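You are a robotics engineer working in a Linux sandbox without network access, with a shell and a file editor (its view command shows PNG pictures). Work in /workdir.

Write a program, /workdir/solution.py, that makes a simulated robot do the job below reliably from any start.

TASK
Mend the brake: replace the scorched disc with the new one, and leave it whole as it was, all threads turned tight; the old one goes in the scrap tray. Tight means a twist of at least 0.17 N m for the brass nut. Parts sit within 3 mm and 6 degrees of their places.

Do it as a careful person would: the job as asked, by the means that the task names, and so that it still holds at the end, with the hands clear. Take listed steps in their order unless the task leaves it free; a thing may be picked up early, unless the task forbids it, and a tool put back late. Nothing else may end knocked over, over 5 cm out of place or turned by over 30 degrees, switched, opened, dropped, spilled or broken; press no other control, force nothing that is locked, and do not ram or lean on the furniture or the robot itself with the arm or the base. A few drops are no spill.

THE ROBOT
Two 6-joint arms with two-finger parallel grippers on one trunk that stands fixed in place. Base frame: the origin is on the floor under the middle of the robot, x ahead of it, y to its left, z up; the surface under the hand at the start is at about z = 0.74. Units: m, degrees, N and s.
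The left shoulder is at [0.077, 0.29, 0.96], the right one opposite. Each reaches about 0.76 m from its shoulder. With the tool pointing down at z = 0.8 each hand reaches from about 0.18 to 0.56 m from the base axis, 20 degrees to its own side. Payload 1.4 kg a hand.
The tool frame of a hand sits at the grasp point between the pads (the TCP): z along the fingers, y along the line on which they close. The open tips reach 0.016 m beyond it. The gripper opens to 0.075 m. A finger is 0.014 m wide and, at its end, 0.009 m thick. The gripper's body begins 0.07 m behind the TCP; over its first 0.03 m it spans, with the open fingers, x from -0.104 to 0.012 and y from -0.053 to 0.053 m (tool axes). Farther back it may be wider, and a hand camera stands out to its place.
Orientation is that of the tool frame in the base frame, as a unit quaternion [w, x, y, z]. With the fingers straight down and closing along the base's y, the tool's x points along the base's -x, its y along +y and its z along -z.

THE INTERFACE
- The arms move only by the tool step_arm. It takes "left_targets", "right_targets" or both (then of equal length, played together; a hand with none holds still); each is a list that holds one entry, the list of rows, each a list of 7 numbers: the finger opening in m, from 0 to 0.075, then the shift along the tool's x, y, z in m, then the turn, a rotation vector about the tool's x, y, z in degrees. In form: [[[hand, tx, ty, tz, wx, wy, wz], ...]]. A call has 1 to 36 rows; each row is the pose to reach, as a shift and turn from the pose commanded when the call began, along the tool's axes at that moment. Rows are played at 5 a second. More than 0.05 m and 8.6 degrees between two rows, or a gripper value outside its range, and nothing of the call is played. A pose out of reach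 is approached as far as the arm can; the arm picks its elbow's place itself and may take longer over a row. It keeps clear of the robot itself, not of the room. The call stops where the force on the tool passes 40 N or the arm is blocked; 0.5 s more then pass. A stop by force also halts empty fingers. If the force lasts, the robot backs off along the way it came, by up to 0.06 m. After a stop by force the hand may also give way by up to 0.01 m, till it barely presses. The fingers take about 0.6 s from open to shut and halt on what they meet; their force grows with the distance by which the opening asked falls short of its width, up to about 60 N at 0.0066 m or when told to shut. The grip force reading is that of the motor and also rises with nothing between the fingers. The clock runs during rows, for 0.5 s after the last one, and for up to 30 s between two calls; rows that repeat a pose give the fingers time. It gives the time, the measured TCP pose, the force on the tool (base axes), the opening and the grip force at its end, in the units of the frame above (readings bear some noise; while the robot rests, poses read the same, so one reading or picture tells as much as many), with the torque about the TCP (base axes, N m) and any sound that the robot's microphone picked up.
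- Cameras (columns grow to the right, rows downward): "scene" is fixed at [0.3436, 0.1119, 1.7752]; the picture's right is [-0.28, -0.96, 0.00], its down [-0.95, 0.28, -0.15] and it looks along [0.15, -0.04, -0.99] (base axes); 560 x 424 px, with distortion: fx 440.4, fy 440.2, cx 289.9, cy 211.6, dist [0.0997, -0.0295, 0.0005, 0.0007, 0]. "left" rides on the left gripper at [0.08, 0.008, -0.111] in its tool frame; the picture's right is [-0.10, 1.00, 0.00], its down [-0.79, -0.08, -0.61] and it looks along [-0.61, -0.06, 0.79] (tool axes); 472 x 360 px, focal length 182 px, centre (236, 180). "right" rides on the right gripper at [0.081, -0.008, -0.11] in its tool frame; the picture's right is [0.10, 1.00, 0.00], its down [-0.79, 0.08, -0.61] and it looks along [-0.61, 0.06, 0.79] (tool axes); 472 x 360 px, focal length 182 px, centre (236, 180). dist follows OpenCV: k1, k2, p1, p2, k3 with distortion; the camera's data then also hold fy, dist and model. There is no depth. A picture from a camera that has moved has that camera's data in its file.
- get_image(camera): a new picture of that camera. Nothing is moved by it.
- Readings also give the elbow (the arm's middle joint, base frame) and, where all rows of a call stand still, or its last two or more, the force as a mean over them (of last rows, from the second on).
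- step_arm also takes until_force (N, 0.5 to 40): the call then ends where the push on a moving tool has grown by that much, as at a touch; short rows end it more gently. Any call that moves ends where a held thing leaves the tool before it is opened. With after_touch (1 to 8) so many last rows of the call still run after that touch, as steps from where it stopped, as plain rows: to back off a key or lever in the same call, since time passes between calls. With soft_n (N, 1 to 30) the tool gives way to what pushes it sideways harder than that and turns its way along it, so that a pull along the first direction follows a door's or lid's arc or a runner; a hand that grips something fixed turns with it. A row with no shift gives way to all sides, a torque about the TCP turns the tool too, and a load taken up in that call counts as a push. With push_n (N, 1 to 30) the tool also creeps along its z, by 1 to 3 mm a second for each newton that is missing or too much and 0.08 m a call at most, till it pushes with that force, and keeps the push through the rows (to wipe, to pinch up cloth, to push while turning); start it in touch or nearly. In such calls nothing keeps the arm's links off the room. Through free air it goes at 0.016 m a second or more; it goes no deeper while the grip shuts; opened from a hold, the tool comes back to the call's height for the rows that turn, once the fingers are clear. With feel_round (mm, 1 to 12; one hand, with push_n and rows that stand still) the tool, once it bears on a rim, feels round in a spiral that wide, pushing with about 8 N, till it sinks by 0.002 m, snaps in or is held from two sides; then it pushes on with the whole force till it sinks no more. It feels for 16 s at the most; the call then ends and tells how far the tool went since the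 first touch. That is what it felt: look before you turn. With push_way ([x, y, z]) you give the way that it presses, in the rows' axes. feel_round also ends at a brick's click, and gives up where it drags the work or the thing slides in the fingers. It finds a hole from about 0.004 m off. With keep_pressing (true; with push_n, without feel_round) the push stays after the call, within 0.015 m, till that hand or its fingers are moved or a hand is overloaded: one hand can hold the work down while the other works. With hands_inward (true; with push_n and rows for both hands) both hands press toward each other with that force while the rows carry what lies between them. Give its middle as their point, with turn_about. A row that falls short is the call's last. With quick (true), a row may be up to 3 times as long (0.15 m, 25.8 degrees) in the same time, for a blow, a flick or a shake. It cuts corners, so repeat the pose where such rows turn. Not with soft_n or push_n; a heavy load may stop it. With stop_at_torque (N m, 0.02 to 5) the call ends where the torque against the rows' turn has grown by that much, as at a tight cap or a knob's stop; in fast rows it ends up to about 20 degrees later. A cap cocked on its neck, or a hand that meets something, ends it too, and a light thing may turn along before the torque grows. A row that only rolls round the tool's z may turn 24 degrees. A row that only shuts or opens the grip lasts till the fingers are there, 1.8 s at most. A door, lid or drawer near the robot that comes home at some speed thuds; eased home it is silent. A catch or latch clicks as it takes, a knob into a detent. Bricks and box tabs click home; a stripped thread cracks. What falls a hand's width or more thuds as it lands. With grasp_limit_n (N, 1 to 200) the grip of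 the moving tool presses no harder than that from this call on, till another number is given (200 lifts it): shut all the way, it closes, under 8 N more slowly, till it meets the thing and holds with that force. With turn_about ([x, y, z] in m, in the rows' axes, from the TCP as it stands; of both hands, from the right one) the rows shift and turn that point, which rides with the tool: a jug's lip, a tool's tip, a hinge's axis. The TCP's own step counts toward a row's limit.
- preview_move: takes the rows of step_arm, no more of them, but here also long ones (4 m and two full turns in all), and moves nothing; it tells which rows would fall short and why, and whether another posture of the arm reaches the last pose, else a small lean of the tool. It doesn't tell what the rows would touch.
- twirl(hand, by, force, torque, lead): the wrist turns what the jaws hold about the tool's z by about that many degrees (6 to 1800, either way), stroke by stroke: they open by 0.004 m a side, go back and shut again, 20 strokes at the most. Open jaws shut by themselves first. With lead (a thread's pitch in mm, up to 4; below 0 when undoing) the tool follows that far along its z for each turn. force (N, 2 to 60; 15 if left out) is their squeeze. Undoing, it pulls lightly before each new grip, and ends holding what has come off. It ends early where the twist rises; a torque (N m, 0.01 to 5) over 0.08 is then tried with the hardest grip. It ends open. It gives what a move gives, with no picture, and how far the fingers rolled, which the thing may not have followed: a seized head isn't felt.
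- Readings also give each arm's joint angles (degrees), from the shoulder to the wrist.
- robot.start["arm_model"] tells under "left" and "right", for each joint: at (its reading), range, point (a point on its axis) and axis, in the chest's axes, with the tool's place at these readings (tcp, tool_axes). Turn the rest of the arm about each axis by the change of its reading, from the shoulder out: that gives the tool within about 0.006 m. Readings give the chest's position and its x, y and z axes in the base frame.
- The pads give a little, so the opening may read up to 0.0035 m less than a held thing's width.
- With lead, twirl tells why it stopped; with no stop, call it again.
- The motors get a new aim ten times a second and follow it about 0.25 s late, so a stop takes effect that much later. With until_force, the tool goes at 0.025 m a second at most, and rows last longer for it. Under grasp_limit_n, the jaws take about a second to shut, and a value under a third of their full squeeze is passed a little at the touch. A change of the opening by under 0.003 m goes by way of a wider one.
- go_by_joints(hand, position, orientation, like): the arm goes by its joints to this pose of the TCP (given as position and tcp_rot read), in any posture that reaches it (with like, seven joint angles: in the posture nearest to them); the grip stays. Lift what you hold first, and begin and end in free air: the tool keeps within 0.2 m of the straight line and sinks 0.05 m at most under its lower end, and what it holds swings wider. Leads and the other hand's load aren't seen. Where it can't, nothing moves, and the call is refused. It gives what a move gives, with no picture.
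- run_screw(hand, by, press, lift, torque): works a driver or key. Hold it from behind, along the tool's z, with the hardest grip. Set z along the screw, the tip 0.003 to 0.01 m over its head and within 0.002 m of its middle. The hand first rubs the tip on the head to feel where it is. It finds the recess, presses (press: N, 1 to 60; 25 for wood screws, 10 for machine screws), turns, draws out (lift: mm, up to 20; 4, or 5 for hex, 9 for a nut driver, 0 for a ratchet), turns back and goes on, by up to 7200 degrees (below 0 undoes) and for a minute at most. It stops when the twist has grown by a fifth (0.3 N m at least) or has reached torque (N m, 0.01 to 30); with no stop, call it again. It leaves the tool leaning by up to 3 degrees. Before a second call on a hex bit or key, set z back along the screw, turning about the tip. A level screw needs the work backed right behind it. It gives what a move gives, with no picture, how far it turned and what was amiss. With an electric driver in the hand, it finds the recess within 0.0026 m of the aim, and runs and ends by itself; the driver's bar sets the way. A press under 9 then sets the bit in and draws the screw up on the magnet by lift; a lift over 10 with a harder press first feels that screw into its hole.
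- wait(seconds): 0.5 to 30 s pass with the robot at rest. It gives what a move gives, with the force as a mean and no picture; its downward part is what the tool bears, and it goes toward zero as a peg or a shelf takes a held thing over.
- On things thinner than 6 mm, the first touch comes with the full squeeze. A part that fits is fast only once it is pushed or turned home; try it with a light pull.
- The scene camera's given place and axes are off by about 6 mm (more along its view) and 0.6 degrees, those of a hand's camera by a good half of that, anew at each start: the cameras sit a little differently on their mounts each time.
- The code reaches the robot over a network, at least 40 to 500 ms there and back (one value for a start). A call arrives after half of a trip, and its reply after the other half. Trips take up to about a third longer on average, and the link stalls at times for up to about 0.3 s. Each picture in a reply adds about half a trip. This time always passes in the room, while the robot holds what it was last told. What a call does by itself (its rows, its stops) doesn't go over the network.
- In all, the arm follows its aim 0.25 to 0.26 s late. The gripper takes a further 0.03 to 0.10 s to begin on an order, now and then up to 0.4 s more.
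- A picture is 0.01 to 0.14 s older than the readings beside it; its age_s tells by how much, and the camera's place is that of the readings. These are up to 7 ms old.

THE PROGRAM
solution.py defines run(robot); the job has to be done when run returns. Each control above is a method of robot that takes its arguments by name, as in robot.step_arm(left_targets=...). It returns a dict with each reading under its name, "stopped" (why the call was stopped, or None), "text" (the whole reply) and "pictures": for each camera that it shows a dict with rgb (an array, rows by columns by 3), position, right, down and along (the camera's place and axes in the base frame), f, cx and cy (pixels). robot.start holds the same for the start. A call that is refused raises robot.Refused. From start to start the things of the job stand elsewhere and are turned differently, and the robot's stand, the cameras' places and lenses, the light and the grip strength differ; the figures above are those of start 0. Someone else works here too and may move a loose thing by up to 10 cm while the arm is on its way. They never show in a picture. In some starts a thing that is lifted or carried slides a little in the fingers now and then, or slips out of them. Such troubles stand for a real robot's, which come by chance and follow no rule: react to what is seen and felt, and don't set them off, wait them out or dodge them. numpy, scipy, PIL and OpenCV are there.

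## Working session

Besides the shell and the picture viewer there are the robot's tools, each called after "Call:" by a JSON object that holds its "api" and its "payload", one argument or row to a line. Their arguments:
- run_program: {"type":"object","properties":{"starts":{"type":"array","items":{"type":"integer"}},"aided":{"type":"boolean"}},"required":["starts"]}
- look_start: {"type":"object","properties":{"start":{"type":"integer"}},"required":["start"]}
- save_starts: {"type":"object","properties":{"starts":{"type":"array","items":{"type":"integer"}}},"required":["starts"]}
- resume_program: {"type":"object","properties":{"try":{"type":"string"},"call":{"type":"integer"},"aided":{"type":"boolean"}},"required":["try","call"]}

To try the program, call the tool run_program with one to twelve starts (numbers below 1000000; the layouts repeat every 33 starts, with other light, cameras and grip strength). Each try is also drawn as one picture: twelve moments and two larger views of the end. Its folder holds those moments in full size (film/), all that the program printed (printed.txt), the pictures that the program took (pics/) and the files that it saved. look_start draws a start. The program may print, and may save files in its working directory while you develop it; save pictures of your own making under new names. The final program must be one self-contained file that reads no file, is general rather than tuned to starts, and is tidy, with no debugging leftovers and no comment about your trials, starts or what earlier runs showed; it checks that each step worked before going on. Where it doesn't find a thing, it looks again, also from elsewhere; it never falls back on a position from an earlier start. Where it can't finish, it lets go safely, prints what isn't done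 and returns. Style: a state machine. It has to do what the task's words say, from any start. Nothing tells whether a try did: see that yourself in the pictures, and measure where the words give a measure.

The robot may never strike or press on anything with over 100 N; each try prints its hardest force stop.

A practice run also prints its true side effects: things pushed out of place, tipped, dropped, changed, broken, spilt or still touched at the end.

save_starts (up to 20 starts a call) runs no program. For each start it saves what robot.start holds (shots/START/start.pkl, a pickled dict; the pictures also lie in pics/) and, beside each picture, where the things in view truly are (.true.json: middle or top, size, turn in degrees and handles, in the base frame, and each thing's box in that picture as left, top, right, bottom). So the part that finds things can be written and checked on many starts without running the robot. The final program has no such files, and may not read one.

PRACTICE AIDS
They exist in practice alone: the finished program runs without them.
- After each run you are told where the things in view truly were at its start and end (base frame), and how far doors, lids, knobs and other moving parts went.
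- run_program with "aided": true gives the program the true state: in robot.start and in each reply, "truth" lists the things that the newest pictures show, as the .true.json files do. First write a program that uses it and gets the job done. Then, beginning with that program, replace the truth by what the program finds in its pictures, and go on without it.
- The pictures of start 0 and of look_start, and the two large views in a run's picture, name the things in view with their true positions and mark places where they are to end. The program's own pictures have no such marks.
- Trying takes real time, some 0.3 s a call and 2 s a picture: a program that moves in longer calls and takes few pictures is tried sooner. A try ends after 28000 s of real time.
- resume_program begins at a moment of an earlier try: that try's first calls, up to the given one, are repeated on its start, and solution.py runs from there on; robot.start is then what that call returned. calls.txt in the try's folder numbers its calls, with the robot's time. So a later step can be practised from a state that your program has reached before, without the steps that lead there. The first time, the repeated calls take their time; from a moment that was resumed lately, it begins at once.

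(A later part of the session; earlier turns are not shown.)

```bash
cd /workdir; cat src/f_*.py
```

```text
# ---------------------------------------------------------------- handling

WORK_PITCHES, STEEP_PITCHES = (24, 28, 32, 36), (40, 44, 48)


class Hand(Arm):
    """An arm at work on the bench: it looks at things, and takes, carries, sets down and fits the parts."""

    CLEAR = TABLE + 0.085
    VIEWS = ((0.085, 0, 16), (0.045, 0, 16), (0.03, -50, 18), (0.03, -90, 14), (0.03, 0, 30), (0.03, 50, 18),
             (0.03, 90, 14))

    def __init__(self, link, side, bench):
        super().__init__(link, side)
        self.bench, self.load, self.resting = bench, None, False

    def raised(self, pose):
        """The pose, lifted till the hand and its load pass over everything on the bench."""
        lows = [pose.apply(FINGERTIP)[2] - 0.005, pose.apply(self.mount.p)[2] - 0.02]
        if self.load:
            lows.append((pose @ self.load.held).p[2])
        return self.drawn_in(pose.shifted(UP * max(0.0, self.CLEAR - min(lows))), 0.04, 32)

    def drawn_in(self, pose, most, elbow):
        """The pose, drawn toward the shoulder as far as the arm's reach asks."""
        poses = (pose.shifted(-back * heading(self.azimuth(pose.p))) for back in np.linspace(0, most, 30))
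        return next((pose for pose in poses if self.reaches(pose, elbow)), pose)

    def go(self, goal, **options):
        """Travel to the goal, over the top of things unless it is close by."""
        here, self.resting = self.tool(), False
        if apart(here.p, goal.p) < 0.012 and abs(self.facing(goal) - self.facing(here)) < 10:
            self.move(goal, pace=0.01, **options)
        else:
            self.move(*[self.raised(here)] * 2, *[self.raised(goal)] * 2, goal, **options)

    def withdraw(self):
        self.move(self.raised(self.tool()), pace=0.012)

    def rest(self):
        if not self.resting:
            way = 0 if self.side == "left" else -35
            self.go(pinch(at_height(self.points[0] + 0.2 * heading(way), 0.965), way, 0))
            self.resting = True

    def viewpoint(self, point, swing=0.0, pitch=16.0):
        return self.drawn_in(pinch(point, self.azimuth(point) + swing, pitch), 0.3, 45)

    def calibrate_on(self, thing):
        """Look at a thing from several sides and fit the arm's errors."""
        bench, sightings, miss, pose = self.bench, [], np.inf, thing.pose
        shape, top, spread = bench.shape(thing), bench.top(thing), [5, 5, 4, 1.5, 1.5, 3]
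        thing.astray, self.offsets, self.sag = True, np.zeros(6), 0.0
        for height, swing, pitch in self.VIEWS:
            viewpoint = self.raised(self.viewpoint(at_height(pose.p, TABLE + top + height), swing, pitch))
            if not self.reaches(viewpoint, 30):
                continue
            self.go(viewpoint, opening=0.075)
            view, guesses = self.look(), [pose]
            if not sightings:
                spots = [spot for spot in bench.spots(view, thing) if apart(spot, pose.p) < 0.13][:2]
                guesses = [bench.rough_fit(view, thing, spot)[1] for spot in [pose.p] + spots]
            quality, seen = view.best_fit(shape, [view.best_fit(shape, guesses, spread, top)[1]], spread, top)
            if quality > bench.GOOD:
                sightings.append((self.q, self.slack.copy(), seen.inverse() @ self.tool()))
                pose, miss = self.calibrate(sightings, seen)
            elif not sightings:
                break
        if len(sightings) < 4 or miss > 1.6:
            raise Trouble(f"the {self.side} hand does not get a steady sight of the {thing.name}")
        thing.pose, thing.astray, self.calibrated = pose, False, True

    def watch(self, thing=None, needed=True):
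        """Take a picture and measure the load and the thing in it; returns the view."""
        view = self.look()
        if self.load:
            self.measure_load(view)
        if thing and not self.bench.see(view, thing) and needed:
            thing.astray = True
            raise Trouble(f"the {thing.name} is not where it was")
        return view

    def measure_load(self, view):
        """Measure how the load sits in the fingers, also if it has slid, and leave it out of the view."""
        part, tool = self.load, self.tool()
        if abs(self.width() - part.width) > 0.006:
            raise Trouble(f"the {part.name} has left the fingers")
        pivot, keyed = tool.apply(FINGERTIP), 1.0 if part.symmetry else 0.01
        quality, pose = view.fit(part.shape, tool @ part.gripped, [1.5, 1.5, 0.6, 0.7, 0.7, 1.5 * keyed], pivot)
        guesses = [tool @ part.gripped.shifted(slide) for slide in (0 * UP, 0.005 * UP)]
        slid = view.best_fit(part.shape, guesses, [4, 4, 4, 5, 5, 5 * keyed], part.grip_at)
        if slid[0] > quality + 0.08:
            quality, pose = slid
            part.gripped = tool.inverse() @ pose
        if quality > self.bench.FAIR:
            part.held = tool.inverse() @ pose
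        view.cover_thing(part.shape, tool @ part.held)

    def locate(self, part):
        """Measure where a part is, on the brake or on the table."""
        self.watch(self.bench.brake if part.fitted else part)
        return self.bench.place(part)

    def stance(self, part, point, pitches, keyed=False, near=None):
        """The easiest yaw and pitch for standing round the part at the point, or None.

        Keyed, the hand faces the part in a way that lets the fingers pass between the brake's studs.
        """
        azimuth = self.azimuth(point)
        yaws = azimuth + np.arange(-70, 71, 10)
        if part.fitted:
            yaws = [self.work_yaw()]
        elif keyed and part.symmetry:
            yaws = azimuth + wrap(part.pose.yaw() + 60 - azimuth, part.symmetry) + part.symmetry * np.arange(-1, 2)
            yaws = yaws[np.abs(yaws - azimuth) < 75]
        yaws = sorted(yaws, key=lambda yaw: abs(yaw - (azimuth if near is None else near)))
        for pitch, yaw in itertools.product(pitches, yaws):
            tool = pinch(point + UP * part.grip_at, yaw, pitch)
            if self.bench.hand_is_clear(self, tool, part) and self.reaches(tool, 50 if pitch < 46 else 28):
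                return yaw, pitch
        return None

    def work_yaw(self):
        """The yaw at the brake in which one stud is straight behind the fingers."""
        brake = self.bench.brake.pose
        ahead = self.azimuth(brake.p) - 10
        return ahead + wrap(brake.yaw() + 60 - ahead, 120)

    def take(self, part, pitches, keyed=False):
        """Pick a part up from the table or off the brake."""
        point, stance = self.bench.place(part), None
        for attempt in range(5):
            stance = (stance and self.stance(part, point, stance[1:], keyed, stance[0])
                      or self.stance(part, point, pitches, keyed))
            if not stance:
                raise Trouble(f"the {part.name} cannot be taken where it is")
            hover = pinch(point + UP * (part.grip_at + 0.03), *stance)
            if attempt and norm(self.tool().step_to(hover) / [0.008, 0.008, 0.008, 8, 8, 8]) < 1:
                break
            self.go(hover, opening=part.opening)
            point = self.locate(part)
        else:
            raise Trouble(f"the {part.name} does not keep its place")
        self.move(pinch(point + UP * (part.grip_at + 0.012), *stance), pace=0.008)
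        if apart(point, self.locate(part)) > 0.01:
            raise Trouble(f"the {part.name} was moved")
        goal = pinch(self.bench.place(part) + UP * part.grip_at, *stance)
        self.move(goal, pace=0.005)
        self.trim(goal, 0.0012, 2)
        self.locate(part)
        self.grip_checked(part, part.squeeze)
        self.hold(part, standing(self.bench.place(part), (self.bench.brake if part.fitted else part).pose.yaw()))
        self.move(self.tool().shifted(UP * (part.entry + 0.004)), pace=0.003, free=False)
        self.withdraw()
        self.watch()

    def grip_checked(self, part, force):
        if abs(self.grip(0.0, force) + 0.001 - part.width) > 0.004:
            raise Trouble(f"the fingers did not close on the {part.name}")

    def hold(self, part, pose):
        """Note that the part, which stood at this pose, is now the hand's load."""
        held = self.tool().inverse() @ pose
        part.gripped = part.held = Pose(held.p * [1, 0, 1], held.r)
        self.load, part.fitted, part.tight = part, False, False

    def let_go(self):
        """Open the fingers a little round the load, which stays where it is."""
        part = self.load
        part.pose = self.tool() @ part.held
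        self.grip(min(part.opening, part.width + 0.012))
        self.load = part.held = part.gripped = None

    def set_down(self, point):
        """Stand the load at the point, over which the hand has to be, and see that it stays there."""
        part, yaw = self.load, self.facing(self.tool())
        self.move(part.tool_for(point + UP * 0.006, yaw), pace=0.008)
        self.trim(part.tool_for(point + UP * 0.006, yaw), 0.002, 1)
        self.move(part.tool_for(point - UP * 0.002, yaw), pace=0.003, free=False)
        self.let_go()
        part.pose = standing(at_height(part.pose.p, point[2]), part.pose.yaw())
        self.move(self.tool().shifted(UP * 0.035), pace=0.008, opening=self.opening)
        self.grip(part.opening)
        self.watch(part)

    def carry_over(self, point, height):
        part = self.load
        pitch = 180 - part.held.inverse().tilt()
        stance = self.stance(part, point, [pitch])
        if not stance:
            raise Trouble(f"the {part.name} cannot be set down there")
        self.go(part.tool_for(point + UP * height, stance[0]))

    def park(self, near, hands):
        """Set the load down on bare table near a point, within easy reach of these hands."""
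        for _ in range(3):
            spot = self.bench.free_spot(self.load, near, hands)
            self.carry_over(spot, 0.04)
            self.bench.note_bare_table(self.watch(), spot)
            if apart(self.bench.free_spot(self.load, spot, hands), spot) < 0.008:
                return self.set_down(spot)
        raise Trouble(f"the table is not bare where the {self.load.name} was to go")

    def put_in_tray(self):
        tray = self.bench.tray
        for _ in range(3):
            aim = tray.pose.p
            self.carry_over(aim + UP * TRAY_FLOOR, 0.055)
            self.watch(tray)
            if apart(aim, tray.pose.p) < 0.008:
                return self.set_down(tray.pose.p + UP * TRAY_FLOOR)
        raise Trouble("the scrap tray does not keep its place")

    def over_seat(self, rise, yaw=None, offset=0.0):
        """The tool pose that has the load at that height over its seat; without a yaw, keyed to the brake."""
        part, bench = self.load, self.bench
        if yaw is None:
            yaw = self.work_yaw()
            if part.symmetry:
                yaw += wrap(bench.brake.pose.yaw() + part.held.inverse().yaw() - yaw, part.symmetry)
        return part.tool_for(bench.seat(part, rise) + offset, yaw)

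    def load_rise(self):
        return (self.tool() @ self.load.held).p[2] - self.bench.seat(self.load)[2]

    def approach_seat(self, yaw=None):
        """Bring the load over its seat, well above the studs."""
        for _ in range(4):
            goal = self.over_seat(self.load.entry + 0.02, yaw)
            self.go(goal)
            self.watch(self.bench.brake)
            if apart(goal.p, self.over_seat(self.load.entry + 0.02, yaw).p) < 0.005:
                return self.trim(self.over_seat(self.load.entry + 0.02, yaw), 0.0015, 2)
        raise Trouble("the brake does not keep its place")

    def aim_at_seat(self, yaw=None, offset=0.0):
        """Hold the load just over its guide, by eye."""
        rise = self.load.entry + 0.0035
        self.move(self.over_seat(rise, yaw, offset), pace=0.006)
        self.watch(self.bench.brake, needed=False)
        self.trim(self.over_seat(rise, yaw, offset), 0.0008)

    def insert(self):
        """Slip the load onto its guide: set it on lightly, wriggle, and try a little aside if it doesn't sink."""
        part = self.load
        self.approach_seat()
        ring_of = [0.0012 * heading(angle) for angle in (0, 120, 240, 60, 180, 300)]
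        for offset in [0 * UP, 0 * UP] + ring_of + [2 * offset for offset in ring_of]:
            self.aim_at_seat(offset=offset)
            goal = self.over_seat(part.entry - 0.004, offset=offset)
            self.move(goal, pace=0.002, free=False)
            if self.load_rise() > part.entry - 0.003:
                axis = self.bench.seat(part)
                twists = [goal.nudged(np.r_[0, 0, 0, UP * angle], axis) for angle in (2, 4, 1, -2, -4, -2, 0)]
                self.follow(twists, force=-UP * 1.5)
            if self.load_rise() < part.entry - 0.003:
                return
        raise Trouble(f"the {part.name} does not go on")

    def press_home(self, forces):
        """Push the load down to its seat with rising force, and ease off; returns whether it clicked."""
        goal = self.tool().shifted(-UP * self.load_rise())
        for force in forces:
            self.move(goal, pace=0.002, force=-UP * force)
            clicked = any(sound in self.link.text for sound in ("click", "snap"))
            if clicked:
                break
        self.ease()
        return clicked

    def ease(self):
        """Take the force off the tool."""
        self.follow([self.tool()], settle=2, free=False)
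```

```bash
cd /workdir; cat src/g_*.py src/h_*.py
```

```text
class Spanner:
    """Turns one nut with a hand's fingers, stroke by stroke, in the widest swing that the arm has there."""

    RUN_GRIP, HARD_GRIP, SEAT_TORQUE, TIGHT_TORQUE = 25, 200, 0.1, 0.24

    def __init__(self, hand, nut):
        self.hand, self.nut, self.bench = hand, nut, hand.bench
        point = self.bench.seat(nut, nut.grip_at + THREAD_LENGTH)
        azimuth, sweeps = hand.azimuth(point), []
        for pitch in range(12, 44, 4):
            halves = [next((swing - 5 for swing in range(5, 105, 5)
                            if not hand.reaches(pinch(point, azimuth + way * swing, pitch))), 100)
                      for way in (-1, 1)]
            sweeps.append((sum(halves) - 2 * pitch if sum(halves) > 40 else -np.inf, pitch, *halves))
        score, self.pitch, below, above = max(sweeps)
        if score == -np.inf:
            raise Trouble("a nut is out of reach")
        self.low, self.high = azimuth - below, azimuth + above
        self.brisk = hand.radius(point) < 0.5

    def point(self):
        """Where the fingertips go: round the nut's head, and over the plate's boss."""
        return self.bench.seat(self.nut, max(BOSS_TOP + 0.004 - self.nut.seat[2], self.nut.rise + 0.013))

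    def swing(self, last, step, start=None, climb=0.0, hump=0.0, **options):
        """Swing round the nut to that yaw, in steps of so many degrees; returns whether a twist stopped it."""
        first, start = self.hand.facing(self.hand.tool()), self.point() if start is None else start
        shares = np.linspace(0, 1, int(np.ceil(max(abs(last - first) / step, 1))) + 1)[1:]
        heights = climb * shares + hump * np.minimum(1, 2 * np.sin(np.pi * shares))
        poses = [pinch(start + UP * height, first + share * (last - first), self.pitch)
                 for share, height in zip(shares, heights)]
        return self.hand.follow(poses, **options, **({"quick": True} if step > 8 else {}))

    def stand_round(self, yaw):
        """Bring the open fingers round the nut at that yaw, and measure how high the nut stands."""
        hand, nut = self.hand, self.nut
        if norm(hand.tool().apply(FINGERTIP) - self.point()) < 0.012:
            self.swing(yaw, 14 if self.brisk else 7, hump=0.008, opening=nut.opening)
        else:
            for _ in range(3):
                point = self.point()
                hand.go(pinch(point + UP * 0.025, yaw, self.pitch), opening=nut.opening)
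                hand.watch(self.bench.brake)
                if apart(point, self.point()) < 0.006:
                    break
            hand.move(pinch(self.point(), yaw, self.pitch), pace=0.008)
        quality, rise, _ = self.bench.sits(hand.watch(self.bench.brake), nut, [nut.rise])
        if quality > self.bench.FAIR and abs(rise - nut.rise) > 0.0015:
            nut.rise = float(np.clip((rise + nut.rise) / 2, 1e-4, nut.entry))
        if hand.trim(pinch(self.point(), yaw, self.pitch), 0.0028) > 1.8:
            raise Trouble("the fingers do not come round the nut")

    def stroke(self, last, step, press=0.0, **options):
        """Turn the gripped nut to that yaw and count its rise; returns whether a twist stopped it."""
        hand, nut = self.hand, self.nut
        first, force = hand.facing(hand.tool()), -UP * press if press else None
        if press:
            hand.follow([pinch(self.point(), first, self.pitch)], settle=1, force=force)
        stopped = self.swing(last, step, climb=(last - first) / 360 * THREAD_PITCH, settle=1, free=False, force=force,
                             **options)
        if hand.width() < nut.width - 0.005:
            raise Trouble("the fingers lost the nut")
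        nut.rise = max(1e-4, nut.rise + (hand.facing(hand.tool()) - first) / 360 * THREAD_PITCH)
        if press and not stopped:
            hand.ease()
        return stopped

    def comes_off(self):
        """Pull lightly at the gripped nut: True if it follows, else the hand is back where it was."""
        hand, start = self.hand, self.hand.tool()
        for pull in (0.007, 0.011, 0.015, 0.019):
            hand.move(start.shifted(UP * pull), settle=2, force=UP * 1.5)
            rise, held_back = hand.tool().p[2] - start.p[2], hand.reading("wrist_force")[2] < -5.5
            if rise > (0.007 if held_back or pull < 0.019 else 0.0045):
                return True
            if held_back and rise < 0.0045:
                break
        hand.move(start, free=False, settle=1)
        return False

    def leave(self):
        self.hand.grip(self.nut.opening)
        self.hand.withdraw()

    def undo(self):
        """Unscrew the nut till it is the hand's load."""
        hand, nut = self.hand, self.nut
        for count in range(int(2 * 360 * THREAD_LENGTH / THREAD_PITCH / (self.high - self.low))):
            self.stand_round(self.low)
            if nut.tight or (count % 5 == 4 and nut.rise < 0.002):
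                hand.grip_checked(nut, self.HARD_GRIP)
                self.stroke(self.low + 30, 5, press=12)
                nut.tight = False
            self.stroke(self.high, 14 if self.brisk else 7, opening=0.0, grasp_limit_n=self.RUN_GRIP)
            if nut.rise > THREAD_LENGTH - 0.0002:
                hand.grip(0.0, nut.squeeze)
                held = hand.tool().inverse() @ standing(self.bench.seat(nut, THREAD_LENGTH))
                if self.comes_off():
                    hand.hold(nut, hand.tool() @ held)
                    hand.withdraw()
                    hand.watch(self.bench.brake)
                    return
                nut.rise = min(nut.rise, THREAD_LENGTH)
        raise Trouble("a nut does not come off")

    def start(self):
        """Set the held nut on its stud and turn it till the thread has taken it."""
        hand, nut = self.hand, self.nut
        hand.approach_seat(self.high)
        for offset in [0 * UP] * 2 + [0.0015 * heading(angle) for angle in (0, 120, 240)]:
            hand.aim_at_seat(self.high, offset)
            hand.move(hand.over_seat(THREAD_LENGTH, self.high, offset), pace=0.002, force=-UP * 3)
            yaws = np.linspace(self.high, self.low, int((self.high - self.low) / 7) + 2)[1:]
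            hand.follow([hand.over_seat(THREAD_LENGTH, yaw, offset) for yaw in yaws], settle=1, force=-UP * 3)
            if hand.load_rise() < nut.entry + 0.001 and not self.comes_off():
                hand.let_go()
                nut.fitted, nut.rise = True, THREAD_LENGTH - (self.high - self.low) / 360 * THREAD_PITCH
                return
            hand.move(*[hand.over_seat(nut.entry + 0.012, yaw) for yaw in (self.low, self.high)])
        raise Trouble("a nut does not take the thread")

    def run_down(self):
        """Screw the nut down till it bears on the plate."""
        hand, nut, travel = self.hand, self.nut, (self.high - self.low) / 360 * THREAD_PITCH
        for _ in range(int(2 * THREAD_LENGTH / travel)):
            self.stand_round(self.high)
            near = nut.rise - travel < 0.0008
            hand.grip_checked(nut, 40 if near else self.RUN_GRIP)
            step = 14 if self.brisk and not near else 7
            if self.stroke(self.low, step, press=8 * near, stop_at_torque=self.SEAT_TORQUE) and nut.rise < 0.001:
                nut.rise = 0.0
                return self.leave()
        raise Trouble("a nut does not come down on the plate")

    def tighten(self):
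        """Turn the nut tight with the hardest grip, pressing the brake on the table meanwhile."""
        hand, nut, first = self.hand, self.nut, (self.low + self.high) / 2 + 15
        self.stand_round(first)
        hand.grip_checked(nut, self.HARD_GRIP)
        nut.tight = self.stroke(first - 24, 1.5, press=14, stop_at_torque=self.TIGHT_TORQUE)
        self.leave()
        nut.rise = 0.0 if nut.tight else 0.0006
        if not nut.tight:
            raise Trouble("a nut did not come tight")


# ---------------------------------------------------------------- the job

class Job:
    """The state machine: each state is one step with one thing, and the bench tells which is due."""

    LOOKOUTS = ((0.37, 0.13, -5, 8), (0.34, 0.28, 5, 2), (0.27, 0.12, -20, -2), (0.33, 0.03, -35, 10))
    MOST_TRIES = 7

    def __init__(self, robot):
        self.link, self.bench = Link(robot), Bench()
        self.left, self.right = self.hands = [Hand(self.link, side, self.bench) for side in ("left", "right")]
        self.mapped, self.inspected, self.rounds = False, False, 0

    def due(self):
        """The states still to be gone through, in their order, each with its thing."""
        bench = self.bench
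        states = [(self.calibrate, bench.brake, not self.left.calibrated), (self.map, bench.brake, not self.mapped)]
        states += [(self.put_away, hand.load, True) for hand in self.hands if hand.load]
        states += [(self.search, thing, thing.astray) for thing in bench.things]
        if bench.old_disc.fitted:
            states += [(self.unscrew, nut, nut.fitted) for nut in bench.nuts]
            states += [(self.take_off, part, part.fitted) for part in (bench.plate, bench.collar)]
        states += [(self.scrap, bench.old_disc, not bench.scrapped())]
        states += [(self.fit, part, not part.fitted) for part in (bench.new_disc, bench.collar, bench.plate)]
        for nut in bench.nuts[::-1]:
            states += [(self.start, nut, not nut.fitted), (self.run_down, nut, nut.rise > 0.0005)]
        states += [(self.tighten, nut, not nut.tight) for nut in bench.nuts]
        states += [(self.inspect, bench.brake, not self.inspected)]
        return [(state, thing) for state, thing, due in states if due]

    def run(self):
        tries = Counter()
        while self.due():
            state, thing = self.due()[0]
            tries[state, thing] += 1
            if tries[state, thing] > self.MOST_TRIES:
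                break
            self.attempt(state, thing)
        self.attempt(self.finish, self.bench.brake)
        left = [f"{state.__name__.replace('_', ' ')}: {thing.name}" for state, thing in self.due()]
        print("Not done: " + "; ".join(left) if left else "The brake is mended.")

    def attempt(self, state, thing):
        try:
            state(thing)
        except (Trouble, self.link.robot.Refused) as trouble:
            print(f"{state.__name__}: {trouble}")
            for hand in self.hands:
                self.recover(hand)

    def recover(self, hand):
        """Get a hand clear of the work after a step that went wrong."""
        for _ in range(3):
            try:
                part = hand.load
                if part and abs(hand.width() - part.width) > 0.006:
                    hand.let_go()
                    part.astray = True
                if not hand.load and hand.opening == 0:
                    hand.grip(min(hand.width() + 0.012, 0.075))
                return hand.resting or hand.withdraw()
            except (Trouble, self.link.robot.Refused) as trouble:
                print(f"recover: {trouble}")

    def use(self, hand):
        """Give the bench to one hand."""
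        (self.right if hand is self.left else self.left).rest()
        if hand is self.right and not hand.calibrated:
            hand.calibrate_on(self.bench.tray)
        return hand

    def parking(self):
        return self.bench.brake.pose.p + [-0.03, 0.13, 0]

    def overviews(self):
        """Views of the table from the left hand, from one lookout after the other."""
        hand = self.use(self.left)
        self.rounds += 1
        for x, y, yaw, pitch in self.LOOKOUTS:
            aside = 0.0 if self.rounds < 3 else np.sin(2.4 * self.rounds)
            hand.go(hand.drawn_in(pinch(np.array([x, y + 0.03 * aside, 0.96]), yaw - 20 * aside, pitch), 0.1, 40),
                    opening=0.075)
            yield hand.look()

    def calibrate(self, brake):
        if not any(self.bench.discover([view], brake) for view in self.overviews()):
            raise Trouble("the brake is not in sight")
        self.left.calibrate_on(brake)

    def map(self, _):
        views = list(self.overviews())
        for view in views:
            self.bench.note_bare_table(view)
        for thing in self.bench.things:
            if thing.astray:
                self.bench.discover(views, thing)
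        self.mapped = True

    def search(self, thing):
        for view in self.overviews():
            self.bench.note_bare_table(view)
            if self.bench.discover([view], thing):
                return
        raise Trouble(f"the {thing.name} is not in sight")

    def put_away(self, part):
        hand = self.left if self.left.load is part else self.right
        hand.park(self.parking() if hand is self.left else hand.tool().p, [hand])

    def unscrew(self, nut):
        Spanner(self.use(self.left), nut).undo()
        self.left.park(self.parking(), [self.left])

    def take_off(self, part):
        self.use(self.left).take(part, WORK_PITCHES)
        self.left.park(self.parking(), [self.left])

    def pass_on(self, part, to):
        """Have whichever hand can take the part set it down within easy reach of the hand given."""
        for pitches, hand in itertools.product((WORK_PITCHES, STEEP_PITCHES), self.hands):
            if hand.stance(part, self.bench.place(part), pitches):
                self.use(hand).take(part, pitches)
                middle = (hand.points[0] + to.points[0]) / 2
                near = self.parking() if hand is to is self.left else middle + [0.36, 0, 0]
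                return hand.park(near, {hand, to})
        raise Trouble(f"the {part.name} is out of reach")

    def scrap(self, disc):
        floor = self.bench.tray.pose.p + UP * TRAY_FLOOR
        for hand in self.hands[:1] if disc.fitted else self.hands:
            pitches = [pitch for pitch in WORK_PITCHES + (STEEP_PITCHES[:2] if hand is self.right else ())
                       if hand.reaches(pinch(floor, hand.azimuth(floor), pitch), 55)]
            if hand.stance(disc, self.bench.place(disc), pitches):
                self.use(hand).take(disc, pitches)
                return hand.put_in_tray()
        self.pass_on(disc, min(self.hands, key=lambda hand: hand.radius(floor)))

    def fetch(self, part, pitches):
        """Have the left hand take a loose part in a way that suits its seat."""
        if not self.left.stance(part, part.pose.p, pitches, keyed=True):
            self.pass_on(part, self.left)
        self.use(self.left).take(part, pitches, keyed=True)

    def fit(self, part):
        hand, bench = self.left, self.bench
        self.fetch(part, WORK_PITCHES)
        hand.insert()
        if part is not bench.collar:
            hand.press_home([4])
        elif not hand.press_home([6, 10, 15, 20, 26]):
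            raise Trouble("the collar does not click")
        hand.let_go()
        part.fitted, part.rise = True, 0.0
        hand.move(hand.tool().shifted(UP * 0.03), pace=0.008)
        quality, rise, tilt = bench.sits(hand.watch(bench.brake), part, (0, part.entry / 2, part.entry))
        if quality < bench.FAIR or rise > 0.002 or tilt > 4:
            raise Trouble(f"the {part.name} is not on its seat")

    def start(self, nut):
        spanner = Spanner(self.left, nut)
        self.fetch(nut, [spanner.pitch])
        spanner.start()

    def run_down(self, nut):
        Spanner(self.use(self.left), nut).run_down()

    def tighten(self, nut):
        Spanner(self.use(self.left), nut).tighten()

    def inspect(self, brake):
        hand = self.use(self.left)
        hand.go(hand.viewpoint(brake.pose.p + UP * 0.11), opening=0.075)
        hand.watch(brake)
        self.inspected = True

    def finish(self, _):
        for hand in self.hands:
            hand.rest()


def run(robot):
    Job(robot).run()
```

```bash
cd /workdir; cat dev/log.py dev/x_stat.py dev/build.sh dev/replay.py dev/sub.py; wc -l dev/mock.py; ls runs | tail -40
```

```text
import pickle, time, sys
np.set_printoptions(precision=4, suppress=True, linewidth=200)
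LOG = []
_out = open('dev.txt', 'w')
BASE = [0]
def say(*a):
    print(BASE[0] + len(LOG) - 1, *a, file=_out, flush=True)
_call = Link.call
def short(t):
    return {'brass nut': 'N', 'brake body': 'B', 'end plate': 'P', 'new disc': 'D', 'scorched disc': 'O', 'scrap tray': 'T', 'retaining collar': 'C'}.get(t['name'], t['name']) + ' %d %d %d y%d' % (*np.round(np.array(t['centre']) * 1000), t.get('yaw') or 0) + (' t%d' % t['tilt'] if t.get('tilt') else '')
TRUTH = {}
def _logged(self, name, **kw):
    if not LOG: LOG.append(('start', {}, self.robot.start))
    t = time.time(); o = _call(self, name, **kw); LOG.append((name, kw, o)); o['real'] = time.time() - t
    extra = [l for l in o['text'].split('\n') if l and not l.startswith(('left_', 'right_', 'chest', 'clock', 'left joints', 'right joints', 'taken'))]
    if extra: say('   >>', name, ' | '.join(extra)[:600])
    if name == 'get_image' and 'truth' in o:
        TRUTH['now'] = o
        s = [short(t) for t in o['truth'] if 'centre' in t and t['name'] in ('brass nut', 'brake body', 'end plate', 'new disc', 'scorched disc', 'scrap tray', 'retaining collar')]
        new = [x for x in s if x not in TRUTH.get('old', ())]
        if new: say('   truth', ' | '.join(new))
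        TRUTH['old'] = (list(TRUTH.get('old', ())) + new)[-14:]
    return o
Link.call = _logged
def save(): pickle.dump(LOG, open('log.pkl', 'wb'))
def mm(step): return np.round(step * [1000, 1000, 1000, 1, 1, 1], 1)
def brief(pose): return 'None' if pose is None else '%.1f %.1f %.1f y%.1f t%.1f' % (*pose.p * 1000, pose.yaw(), pose.tilt())
def caller(k=2):
    names = []; f = sys._getframe(k)
    while f and len(names) < 2:
        if f.f_code.co_name not in ('move', 'follow', 'swing', 'go', 'wrapped', 'watch'): names.append(f.f_code.co_name)
        f = f.f_back
    return '<'.join(names)
def show(tag, A, goal=None):
    if not hasattr(A, "load"): A.load = None
    o = A.link.readings; h = A.side; T = A.tool()
    say(tag, 't', o['clock'], h[0], np.round(T.p * 1000, 1), 'y%.0f' % A.facing(T), '' if goal is None else mm(goal.step_to(T)), 'F', o[h + '_wrist_force'], 'Mz', o[h + '_moment'][2], 'op', o[h + '_opening'], o.get(h + '_finger_force'), ('rise %.1f' % (A.load_rise() * 1000)) if A.load and apart(T.p, A.bench.seat(A.load)) < .02 else '')
def after(cls, name):
    def deco(hook):
        f = getattr(cls, name)
        def wrapped(self, *a, **k):
            r = f(self, *a, **k); hook(self, r, *a, **k); return r
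        wrapped.__name__ = name; setattr(cls, name, wrapped)
    return deco
@after(Arm, 'follow')
def _(A, r, poses, **k): show(caller(3), A, poses[-1])
@after(Arm, 'grip')
def _(A, r, *a): show('grip<' + caller(3), A)
FITS = []
@after(View, 'best_fit')
def _(V, r, *a): FITS.append(r[0])
@after(Bench, 'see')
def _(B, r, view, thing, *a): say(' see', thing.name, 'ok' if r else 'FAILED', 'q', np.round(FITS, 2), brief(thing.pose)); FITS.clear()
@after(Bench, 'discover')
def _(B, r, view, thing): say(' discover', thing.name, r, 'q %.2f' % max(FITS + [0]), brief(thing.pose)); FITS.clear()
@after(Bench, 'sits')
def _(B, r, view, part, *a): say(' sits', part.name, 'q %.2f rise %.1f tilt %.1f' % (r[0], r[1] * 1000, r[2]), 'count %.1f' % (part.rise * 1000)); FITS.clear()
@after(Hand, 'measure_load')
def _(A, r, view):
    p = A.load; P = A.tool() @ p.held
    say(' load', p.name, 'q', np.round(FITS, 2), brief(P), 'held-gripped', mm((A.tool() @ p.gripped).step_to(P))); FITS.clear()
@after(Arm, 'calibrate')
def _(A, r, s, *a): say(' cal', len(s), 'q', np.round(FITS, 2), 'miss %.2f' % r[1], brief(r[0]), 'off', np.round(A.offsets, 1), 'sag %.1f play %.2f' % (A.sag * 1000, A.play[0])); FITS.clear()
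_attempt = Job.attempt
def attempt(self, state, thing):
    say('=====', state.__name__, thing.name, 'real %.0f' % (time.time() - T0)); checkpoint(self); _attempt(self, state, thing)
Job.attempt = attempt
T0 = time.time()
_print = print
def print(*a, **k):
    _print(*a, **k)
    if not k: say('!!!!!', *a)
class _Out(pickle.Pickler):
    def persistent_id(self, o):
        if isinstance(o, Link): return 'Link()'
        if isinstance(o, type) and globals().get(o.__name__) is o and o.__module__ == Link.__module__: return o.__name__
        if isinstance(o, Shape) and any(o is globals()[n] for n in ('BODY', 'PLATE', 'NUT', 'COLLAR', 'DISC', 'TRAY')): return next(n for n in ('BODY', 'PLATE', 'NUT', 'COLLAR', 'DISC', 'TRAY') if o is globals()[n])
def checkpoint(job):
    n = BASE[0] + len(LOG) - 1
    if LOG:
        with open('ck_%d.pkl' % n, 'wb') as f: _Out(f).dump((job, {k: v for k, v in job.link.readings.items() if k != 'pictures'}, None))
def restore(robot, run, n):
    link = Link(robot)
    class In(pickle.Unpickler):
        def persistent_load(self, pid): return link if pid == 'Link()' else globals()[pid]
    job, link.readings, _ = In(open('/workdir/runs/%s/ck_%d.pkl' % (run, n), 'rb')).load()
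    BASE[0] = n; LOG.append(('start', {}, robot.start))
    return job
def main(robot): Job(robot).run()
def run(robot):
    try: main(robot)
    finally: save()

class Quit(BaseException): pass
_recover = Job.recover
NTROUBLE = [0]
def recover(self, hand):
    lost = hand.load and abs(hand.width() - hand.load.width) > 0.006
    NTROUBLE[0] += 1
    if lost or NTROUBLE[0] > 10:
        say('LOST' if lost else 'GIVE UP', hand.load and hand.load.name, brief(hand.tool()))
        self.link.call('wait', seconds=3)
        with open('lost.pkl', 'wb') as f: _Out(f).dump((self, {k: v for k, v in self.link.readings.items() if k != 'pictures'}, None))
        hand.look(); TRUTH['old'] = (); self.link.call('get_image', camera='scene'); raise Quit
    _recover(self, hand)
Job.recover = recover
def main(robot):
    try: Job(robot).run()
    except Quit: pass
#!/bin/sh
cd /workdir; cat src/*.py > dev/core.py; cat dev/core.py "$@" > solution.py; python3 -m py_compile solution.py; date
"""Views of a logged run with the calibration of its last checkpoint."""
import sys, pickle, glob; sys.path.insert(0,'/workdir/dev')
import core
from core import *
from ovl import overlay
from mont import mont
np.set_printoptions(precision=4, suppress=True, linewidth=200)
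class _In(pickle.Unpickler):
    def persistent_load(self, pid): return None if pid == 'Link()' else getattr(core, pid)
def ck(run, n=None):
    ns = sorted(int(f.split('ck_')[1][:-4]) for f in glob.glob(f'/workdir/runs/{run}/ck_*.pkl'))
    k = max(x for x in ns if n is None or x <= n)
    return _In(open(f'/workdir/runs/{run}/ck_{k}.pkl','rb')).load()[0]
_L = {}
def log(run):
    if run not in _L:
        if len(_L) > 2: _L.pop(next(iter(_L)))
        _L[run] = pickle.load(open(f'/workdir/runs/{run}/log.pkl','rb'))
    return _L[run]
def view(run, i):
    L = log(run); name, kw, o = L[i]; assert name == 'get_image', name
    side = kw['camera']; A = getattr(ck(run), side)
    class R: start = L[0][2]
    A.link = Link(R); A.link.readings = next(L[j][2] for j in range(i, -1, -1) if 'left_position' in L[j][2])
    A.q = A.read(); A.slack = np.zeros(6)
    v = View(o['pictures'][side], A.tool() @ A.mount, A.gain); v.cover_gripper(A.mount, A.width())
    v.rgb, v.truth, v.tool, v.i, v.arm = o['pictures'][side]['rgb'], o.get('truth'), A.tool(), i, A
    return v
def shots(run, a=0, b=10**9): return [i for i, e in enumerate(log(run)) if e[0] == 'get_image' and a <= i <= b]
def true(v, name): return [t for t in v.truth if t['name'] == name and 'centre' in t]
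def sub(p, *pairs):
    p='/workdir/src/'+p if '/' not in p else p
    s=open(p).read()
    for a,b in pairs:
        assert s.count(a)==1, (s.count(a), a)
        s=s.replace(a,b)
    open(p,'w').write(s)
87 dev/mock.py
012_start15
012_start16
012_start17
012_start19
012_start23
012_start24
012_start26
012_start29
012_start31
012_start5
012_start6
013_start14
013_start16
013_start23
013_start6
013_start7
014_start23
014_start7
015_start100
015_start101
015_start102
015_start104
015_start107
015_start108
015_start111
015_start114
015_start116
015_start122
015_start123
015_start128
016_start133
016_start136
016_start138
016_start139
016_start148
016_start155
016_start156
016_start161
017_start4
017_start9
```

```bash
cd /workdir; cat dev/x_tq.py; cat dev/mock.py; sed -n 1,60p runs/017_start4/dev.txt | cut -c1-200
```

```text
def main(robot):
    job = Job(robot); job.calibrate(job.bench.brake); hand, bench = job.left, job.bench
    def yaws(nut):
        o = hand.link.call('get_image', camera='left'); T = [t for t in o['truth'] if 'centre' in t]
        b = [t for t in T if t['name'] in ('brake body', 'end plate')][0]
        n = min((t for t in T if t['name'] == 'brass nut'), key=lambda t: apart(np.array(t['centre']) - np.array(b['centre']), bench.seat(nut) - bench.brake.pose.p))
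        return n['yaw'], b['yaw']
    for nut in (bench.nuts[0], bench.nuts[2]):
        S = Spanner(hand, nut); first = (S.low + S.high) / 2 + 10
        S.stand_round(first); hand.grip_checked(nut, 200)
        hand.follow([pinch(S.point(), first, S.pitch)], settle=1, force=-UP * 16)
        y = hand.facing(hand.tool()); y0 = y; say('TQ nut pitch', S.pitch, yaws(nut))
        for steps in ([1] * 5 + [2] * 3 + [5] * 4, [-5] * 3 + [-2] * 24):
            for k, d in enumerate(steps):
                y += d
                hand.follow([pinch(S.point(), y, S.pitch)], settle=1, force=-UP * 16)
                say('TQ %.1f %.1f roll %.2f Mz %.2f' % (y - y0, hand.facing(hand.tool()) - y0, (hand.command - hand.q)[5], hand.reading('moment')[2]), yaws(nut) if k % 4 == 3 else '')
                if 'crack' in hand.link.text: break
        hand.ease(); S.leave()
    job.finish(None)
"""Offline logic check: ideal arms with friction, ideal vision, simple contacts."""
import sys, os, pickle, importlib.util, numpy as np, time
sys.path.insert(0, '/workdir/dev'); from lay import truth
spec = importlib.util.spec_from_file_location('sol', os.environ.get('SOL', '/workdir/solution.py')); os.makedirs('/tmp/mock', exist_ok=True); os.chdir('/tmp/mock')
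S = importlib.util.module_from_spec(spec); sys.modules['sol'] = S; spec.loader.exec_module(S)
from sol import UP, TABLE, Pose, standing, apart, wrap, norm
rng = np.random.default_rng(0)
class W: pass
class Obj:
    def __init__(s, name, shape, paint, pose, width=0, height=0, sym=0): s.__dict__.update(locals()); s.rise = None
def world(n):
    T = {t['name']: t for t in truth(n)}
    P = lambda name, dy: standing(S.at_height(np.array(T[name]['centre']), TABLE), T[name]['yaw'] + dy)
    B = P('brake body', 90); at = lambda p: B @ Pose(p)
    W.brake, W.tray = Obj('brake', None, 'any', B, sym=120), Obj('tray', S.TRAY, 'yellow', P('scrap tray', 0), sym=90)
    W.parts = [Obj('new', S.DISC, 'green', P('new disc', 90), .056, .009, 60), Obj('old', S.DISC, 'any', at(UP * .03), .056, .009, 60),
               Obj('collar', S.COLLAR, 'red', at(UP * .039), .026, .01), Obj('plate', S.PLATE, 'any', at(UP * .039), .04, .018, 120)]
    for st in S.STUDS: o = Obj('nut', S.NUT, 'yellow', at(st + UP * .045), .024, .026); o.rise = 0; W.parts.append(o)
    W.all = [W.brake, W.tray] + W.parts
def fit(self, shape, guess, spread, pivot, reaches=None):
    if not shape.solids: return .6, guess
    c = [o for o in W.all if o.shape is shape] or [W.brake]; o = min(c, key=lambda o: norm(o.pose.p - guess.p))
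    d = wrap(o.pose.yaw() - guess.yaw(), o.sym) if o.sym else 0
    if norm(o.pose.p - guess.p) > .015 or abs(d) > 12: return .2, guess
    return .6, standing(o.pose.p + rng.normal(size=3) * .0002, guess.yaw() + d)
def spots(self, paint, radius, height):
    out = []
    for o in W.all:
        u = self.project(o.pose.p); r = {'tray': .051, 'brake': .041, 'plate': .04}.get(o.name, o.width * .425)
        if o.paint == paint and abs(r - radius) < .004 and o.pose.p[2] < .75 and 20 < u[0] < 450 and 10 < u[1] < 300: out.append(S.at_height(o.pose.p + rng.normal(size=3) * .003, TABLE))
    return out
def bare(self, view, near=None):
    G = S.GRID; b = W.brake.pose.p; m = (G[..., 0] > b[0] - .15) & (G[..., 0] < b[0] + .2) & (G[..., 1] < b[1] + .38)
    for o in W.all:
        if o.pose.p[2] < .75: m &= np.hypot(G[..., 0] - o.pose.p[0], G[..., 1] - o.pose.p[1]) > {'tray': .07, 'brake': .06, 'plate': .047}.get(o.name, o.width / 2)
    self.bare = m
S.save = S.checkpoint = lambda *a: None
S.View.fit, S.View.spots, S.Bench.note_bare_table = fit, spots, bare
def support(o):
    p = o.pose.p
    if apart(p, W.brake.pose.p) < .06: return TABLE + {'new': .03, 'old': .03, 'collar': .039, 'plate': .039, 'nut': .051}[o.name]
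    return TABLE + (.004 if apart(p, W.tray.pose.p) < .05 else 0)
def push(a, z):
    q = a.q.copy()
    for _ in range(4):
        T, J = a.chain(q, True); d = J[2] / a.STIFFNESS; q = q + d * (z - T.p[2]) / (J[2] @ d)
    return q
class Robot:
    class Refused(Exception): pass
    def __init__(s, n):
        s.start = pickle.load(open(f'/workdir/shots/{n}/start.pkl', 'rb')); s.o = dict(s.start); s.calls = s.pics = 0
        s.arms = {h: S.Arm(S.Link(s), h) for h in ('left', 'right')}; s.C = {h: a.chain(a.q) for h, a in s.arms.items()}; s.held = {h: None for h in s.arms}; s.pitches = set()
    def step_arm(s, **kw):
        o = dict(s.o); o['text'] = ''; o['stopped'] = None; s.calls += 1
        for h, a in s.arms.items():
            if h + '_targets' not in kw: continue
            rows = np.array(kw[h + '_targets'][0]); assert len(rows) <= 36; C = s.C[h]; last = C; k = 3 if kw.get('quick') else 1; F = 0
            for r in rows:
                P = C @ Pose(r[1:4], S.turn(r[4:])); d = last.step_to(P); assert norm(d[:3]) < .05 * k and norm(d[3:]) < 8.6 * k and 0 <= r[0] <= .075; last = P
                T0 = a.chain(a.q); tip = T0.apply(S.FINGERTIP)
                if r[0] > .01: s.held[h] = None
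                elif not s.held[h]:
                    c = [x for x in W.parts if apart(x.pose.p, tip) < .008 and -.001 < tip[2] - x.pose.p[2] < x.height]
                    if c: x = max(c, key=lambda x: x.pose.p[2]); s.held[h] = x, T0.inverse() @ x.pose; s.pitches.add((h[0], x.name, round(180 - T0.tilt())))
                    else: print('   MISSED GRIP', tip)
                qc = a.solve(P, a.command); assert qc is not None, P.p
                a.command = qc; a.q = np.clip(a.q, qc - a.friction(qc), qc + a.friction(qc)); T = a.chain(a.q); F = 0
                if s.held[h]:
                    x, rel = s.held[h]; x.pose = T @ rel; dy = wrap(T.yaw() - T0.yaw())
                    if x.name == 'nut' and x.rise is None and dy < -2 and apart(x.pose.p, W.brake.pose.p) < .06 and x.pose.p[2] < .7915: x.rise = .006
                    if x.rise is not None:
                        x.rise += dy / 360e3
                        if x.rise < 0: x.rise = 0; o['stopped'] = 'torque' if 'stop_at_torque' in kw else None; assert o['stopped'] or dy > -2
                        if x.rise > .006: x.rise = None
                    dz = max(0, support(x) - x.pose.p[2]) if x.rise is None else TABLE + .045 + x.rise - x.pose.p[2]
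                    if dz: F = dz * 700 - 3; a.q = push(a, T.p[2] + dz); x.pose = a.chain(a.q) @ rel
                    if x.rise is not None: x.pose = W.brake.pose @ Pose(min(S.STUDS, key=lambda st: apart(W.brake.pose.apply(st), x.pose.p)) + UP * (.045 + x.rise))
                    if x.name == 'collar' and F > 8: o['text'] = 'heard: click'
                if o['stopped']: last = a.chain(a.q); a.command = a.q; break
            s.C[h] = last; q = np.zeros(7); q[a.JOINTS] = a.q
            o[h + '_joint angles'] = list(q); o[h + '_position'] = list(a.chain(a.q).p); o[h + '_opening'] = s.held[h][0].width - .0015 if s.held[h] else rows[-1][0]; o['clock'] = round(o['clock'] + .7 + .2 * len(rows), 1)
            o[h + '_wrist_force'] = [0, 0, F]; o[h + '_moment'] = [0, 0, .3 if o['stopped'] else 0]
        s.o = o; return o
    def get_image(s, camera): s.pics += 1; return {'text': '', 'pictures': s.start['pictures']}
for n in map(int, sys.argv[1:]):
    world(n); t = time.time(); R = Robot(n); print('start', n, end=' '); S.run(R)
    print('   clock', R.o['clock'], 'calls', R.calls, 'pics', R.pics, 'cpu %.0f' % (time.time() - t), sorted(R.pitches), flush=True)
1 rest<use t 5.2 r [ 225.6 -415.9  976.3] y-35 [ 1.8 -1.1 -4.7  0.3  0.1  0.2] F [-2.6, 2.0, -1.6] Mz -0.05 op 0.0751 0.1 
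2 overviews<<genexpr> t 8.2 l [368.  131.1 973. ] y-5 [ 0.2  0.9 -3.8 -0.   0.5 -0.1] F [-5.1, 1.8, -1.6] Mz 0.01 op 0.0749 0.0 
3    truth D 475 187 744 y155 | P 505 60 788 y-90 | N 544 60 798 y-90 | N 485 94 798 y-90 | N 485 26 798 y-90 | B 505 60 767 y-90 | T 516 -119 754 y-113
3  discover brake True q 0.68 536.6 50.5 740.0 y5.9 t0.0
4 calibrate_on<calibrate t 21.8 l [494.1  71.8 912.3] y-28 [-1.9  0.  -0.8  0.5  0.4  0.1] F [0.5, -1.4, 2.1] Mz 0.07 op 0.0749 0.0 
5  cal 1 q [0.2  0.19 0.17 0.7  0.7  0.7  0.7  0.7 ] miss 0.01 493.8 68.6 740.0 y5.2 t0.0 off [ 0.   0.3  0.3  3.7  2.9 -1. ] sag 1.2 play 0.14
6 calibrate_on<calibrate t 32.7 l [486.8  70.8 869.7] y-28 [-3.1  0.2 -3.4  0.3  0.3 -0.1] F [4.6, -2.2, -0.3] Mz 0.01 op 0.0749 0.1 
7  cal 2 q [0.71 0.71] miss 0.45 491.7 68.8 740.0 y1.5 t0.0 off [-0.  -0.1  0.2  4.2  2.3 -4.7] sag 5.7 play 0.16
8 calibrate_on<calibrate t 37.8 l [488.6  73.9 858. ] y-78 [-2.1  0.3 -0.2  0.3  0.2 -0. ] F [-6.7, 2.3, -0.7] Mz 0.02 op 0.0749 0.1 
9  cal 3 q [0.67 0.67] miss 0.48 490.9 69.1 740.0 y0.0 t0.0 off [-0.  -0.3  0.1  4.4  2.  -6.2] sag 7.2 play 0.15
10 calibrate_on<calibrate t 42.4 l [491.8  73.7 857.1] y-118 [-0.9  1.2 -0.9  0.2  0.3 -0.2] F [-8.8, 4.0, -0.9] Mz -0.03 op 0.0749 0.0 
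11  cal 4 q [0.72 0.71] miss 0.57 491.3 68.3 740.0 y-0.5 t0.0 off [-0.  -0.1  0.1  4.2  1.8 -6.7] sag 6.0 play 0.18
12 calibrate_on<calibrate t 49.2 l [483.   72.4 855.8] y-28 [-2.1  0.9 -2.4  0.3  0.4  0. ] F [5.0, -2.5, 0.6] Mz -0.07 op 0.0749 0.0 
13  cal 5 q [0.68 0.68] miss 0.60 490.6 68.5 740.0 y-0.0 t0.0 off [-0.  -0.4  0.4  4.1  1.8 -6.3] sag 6.6 play 0.16
14 calibrate_on<calibrate t 54.3 l [484.6  65.7 858. ] y22 [-1.4 -1.  -0.2  0.   0.2 -0.1] F [-6.4, 2.8, -1.2] Mz -0.03 op 0.0749 0.1 
15  cal 6 q [0.69 0.69] miss 0.66 490.4 68.4 740.0 y0.1 t0.0 off [-0.  -0.4  0.4  4.2  1.7 -6.2] sag 6.9 play 0.17
16 calibrate_on<calibrate t 59.1 l [488.   65.2 858.6] y62 [-0.6  0.2  0.5 -0.1  0.2  0. ] F [-8.1, 4.6, -1.1] Mz -0.03 op 0.0749 0.0 
17  cal 7 q [0.7 0.7] miss 0.68 490.2 68.1 740.0 y0.0 t0.0 off [-0.  -0.5  0.4  4.2  1.6 -6.3] sag 7.5 play 0.17
18 stand_round<main t 67.0 l [466.   36.  837.2] y-23 [-1.6  0.3 -5.9  0.3  0.5  0.2] F [2.9, -1.1, 1.7] Mz 0.05 op 0.0441 0.0 
19  see brake ok q [0.68] 490.8 66.5 740.9 y-0.1 t0.2
20 stand_round<main t 69.7 l [465.4  35.5 816.7] y-23 [-2.6  1.2 -2.3  0.2  0.4  0. ] F [-1.7, 1.7, 1.3] Mz 0.05 op 0.0441 0.0 
21  see brake ok q [0.67] 490.7 66.1 740.6 y-0.2 t0.2
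21  sits nut q 0.70 rise 0.0 tilt 0.0 count 0.0
22 trim<stand_round t 72.0 l [465.8  36.2 816.9] y-23 [-2.1  2.4 -1.9  0.4  0.3 -0.1] F [-5.3, 3.4, 0.4] Mz 0.02 op 0.0441 0.1 
23 trim<stand_round t 73.6 l [466.9  34.6 818.1] y-23 [-1.   0.7 -0.6  0.   0.1 -0.1] F [-7.3, 5.3, -0.8] Mz -0.03 op 0.0441 0.1 
24 grip<grip_checked<main t 74.8 l [467.   34.4 818.2] y-23  F [-6.5, 6.2, 0.3] Mz 0.0 op 0.0224 51.9 
25 main<run t 76.3 l [466.8  34.9 814.4] y-23 [-1.1  1.1 -4.4  0.8  0.6 -0.2] F [-4.8, 3.7, 14.9] Mz -0.05 op 0.0224 51.8 
26 TQ nut pitch 12 (-90.0, -90.0)
27 main<run t 78.3 l [466.7  35.  815.6] y-23 [-1.1  1.2 -3.1  0.5  0.5 -0.9] F [3.6, -3.1, 13.4] Mz -0.1 op 0.0224 51.9 
27 TQ 1.0 0.1 roll 1.13 Mz -0.10 
28 main<run t 79.6 l [466.8  35.3 815.5] y-22 [-1.   1.5 -3.2  0.5  0.2 -1. ] F [4.1, -4.1, 13.5] Mz -0.17 op 0.0224 51.7 
28 TQ 2.0 1.0 roll 1.29 Mz -0.17 
29 main<run t 80.9 l [465.6  35.9 815.8] y-21 [-2.2  2.2 -3.   0.6  0.5 -0.8] F [-3.5, 1.2, 7.9] Mz -0.14 op 0.0224 51.6 
29 TQ 3.0 2.2 roll 1.06 Mz -0.14 
30 main<run t 82.3 l [466.4  35.2 815.7] y-20 [-1.4  1.6 -3.1  0.5  0.2 -0.7] F [-2.7, 1.1, 9.2] Mz -0.12 op 0.0224 51.9 
31    truth N 485 26 798 y-87
31 TQ 4.0 3.3 roll 0.93 Mz -0.12 (-87.0, -90.0)
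32 main<run t 84.3 l [466.1  35.2 816. ] y-19 [-1.7  1.7 -2.7  0.5  0.3 -0.5] F [3.1, -1.7, 11.0] Mz -0.17 op 0.0224 52.3 
32 TQ 5.0 4.5 roll 0.79 Mz -0.17 
33 main<run t 85.6 l [465.9  35.3 815.7] y-17 [-1.9  1.9 -3.   0.6  0.3 -0.9] F [-0.6, 0.0, 10.7] Mz -0.15 op 0.0224 52.4 
33 TQ 7.0 6.1 roll 1.13 Mz -0.15 
34 main<run t 86.9 l [465.8  35.2 815.8] y-15 [-1.9  1.9 -2.9  0.6  0.3 -0.8] F [0.0, 0.5, 9.8] Mz -0.14 op 0.0224 52.2 
34 TQ 9.0 8.2 roll 0.97 Mz -0.14 
35 main<run t 88.2 l [465.9  35.2 815.8] y-13 [-1.8  2.  -3.   0.6  0.2 -0.6] F [-1.3, 1.1, 9.6] Mz -0.16 op 0.0224 52.2 
36    truth N 485 26 798 y-80
36 TQ 11.0 10.4 roll 0.80 Mz -0.16 (-80.0, -90.0)
37 main<run t 90.0 l [465.7  34.4 813.7] y-8 [-2.   1.4 -5.1  0.8  0.7 -0.8] F [-4.2, 2.3, 14.9] Mz -0.11 op 0.0224 51.7 
37 TQ 16.0 15.2 roll 0.97 Mz -0.11 
38 main<run t 91.4 l [465.5  34.3 815.4] y-3 [-2.2  1.6 -3.3  0.8  0.5 -0.8] F [4.3, -4.1, 11.9] Mz -0.06 op 0.0224 52.0 
38 TQ 21.0 20.2 roll 0.94 Mz -0.06 
39 main<run t 92.7 l [465.5  34.4 815.7] y2 [-2.1  2.1 -3.1  0.8  0.4 -0.9] F [-0.4, 0.1, 10.1] Mz -0.08 op 0.0224 52.1 
39 TQ 26.0 25.1 roll 1.04 Mz -0.08 
40 main<run t 94.1 l [465.6  34.1 815.8] y7 [-2.   2.1 -2.9  0.8  0.2 -0.9] F [-1.0, 0.3, 10.4] Mz -0.1 op 0.0224 51.6 
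41    truth N 485 26 798 y-60
41 TQ 31.0 30.1 roll 1.06 Mz -0.10 (-60.0, -90.0)
42 main<run t 96.0 l [466.6  33.4 815.9] y3 [-1.   1.1 -2.9  0.6  0.1  0.3] F [1.0, -2.6, 9.3] Mz 0.04 op 0.0224 52.4 
42 TQ 26.0 26.3 roll -1.26 Mz 0.04 
43 main<run t 97.3 l [466.   33.8 815.3] y-2 [-1.6  1.2 -3.5  0.6  0.4  0.4] F [2.1, -2.7, 11.5] Mz 0.08 op 0.0224 52.3 
43 TQ 21.0 21.4 roll -1.35 Mz 0.08 
44 main<run t 98.7 l [466.1  34.  815.3] y-7 [-1.5  1.  -3.4  0.3  0.2  0.3] F [4.5, -4.2, 13.5] Mz 0.07 op 0.0224 52.1 
```

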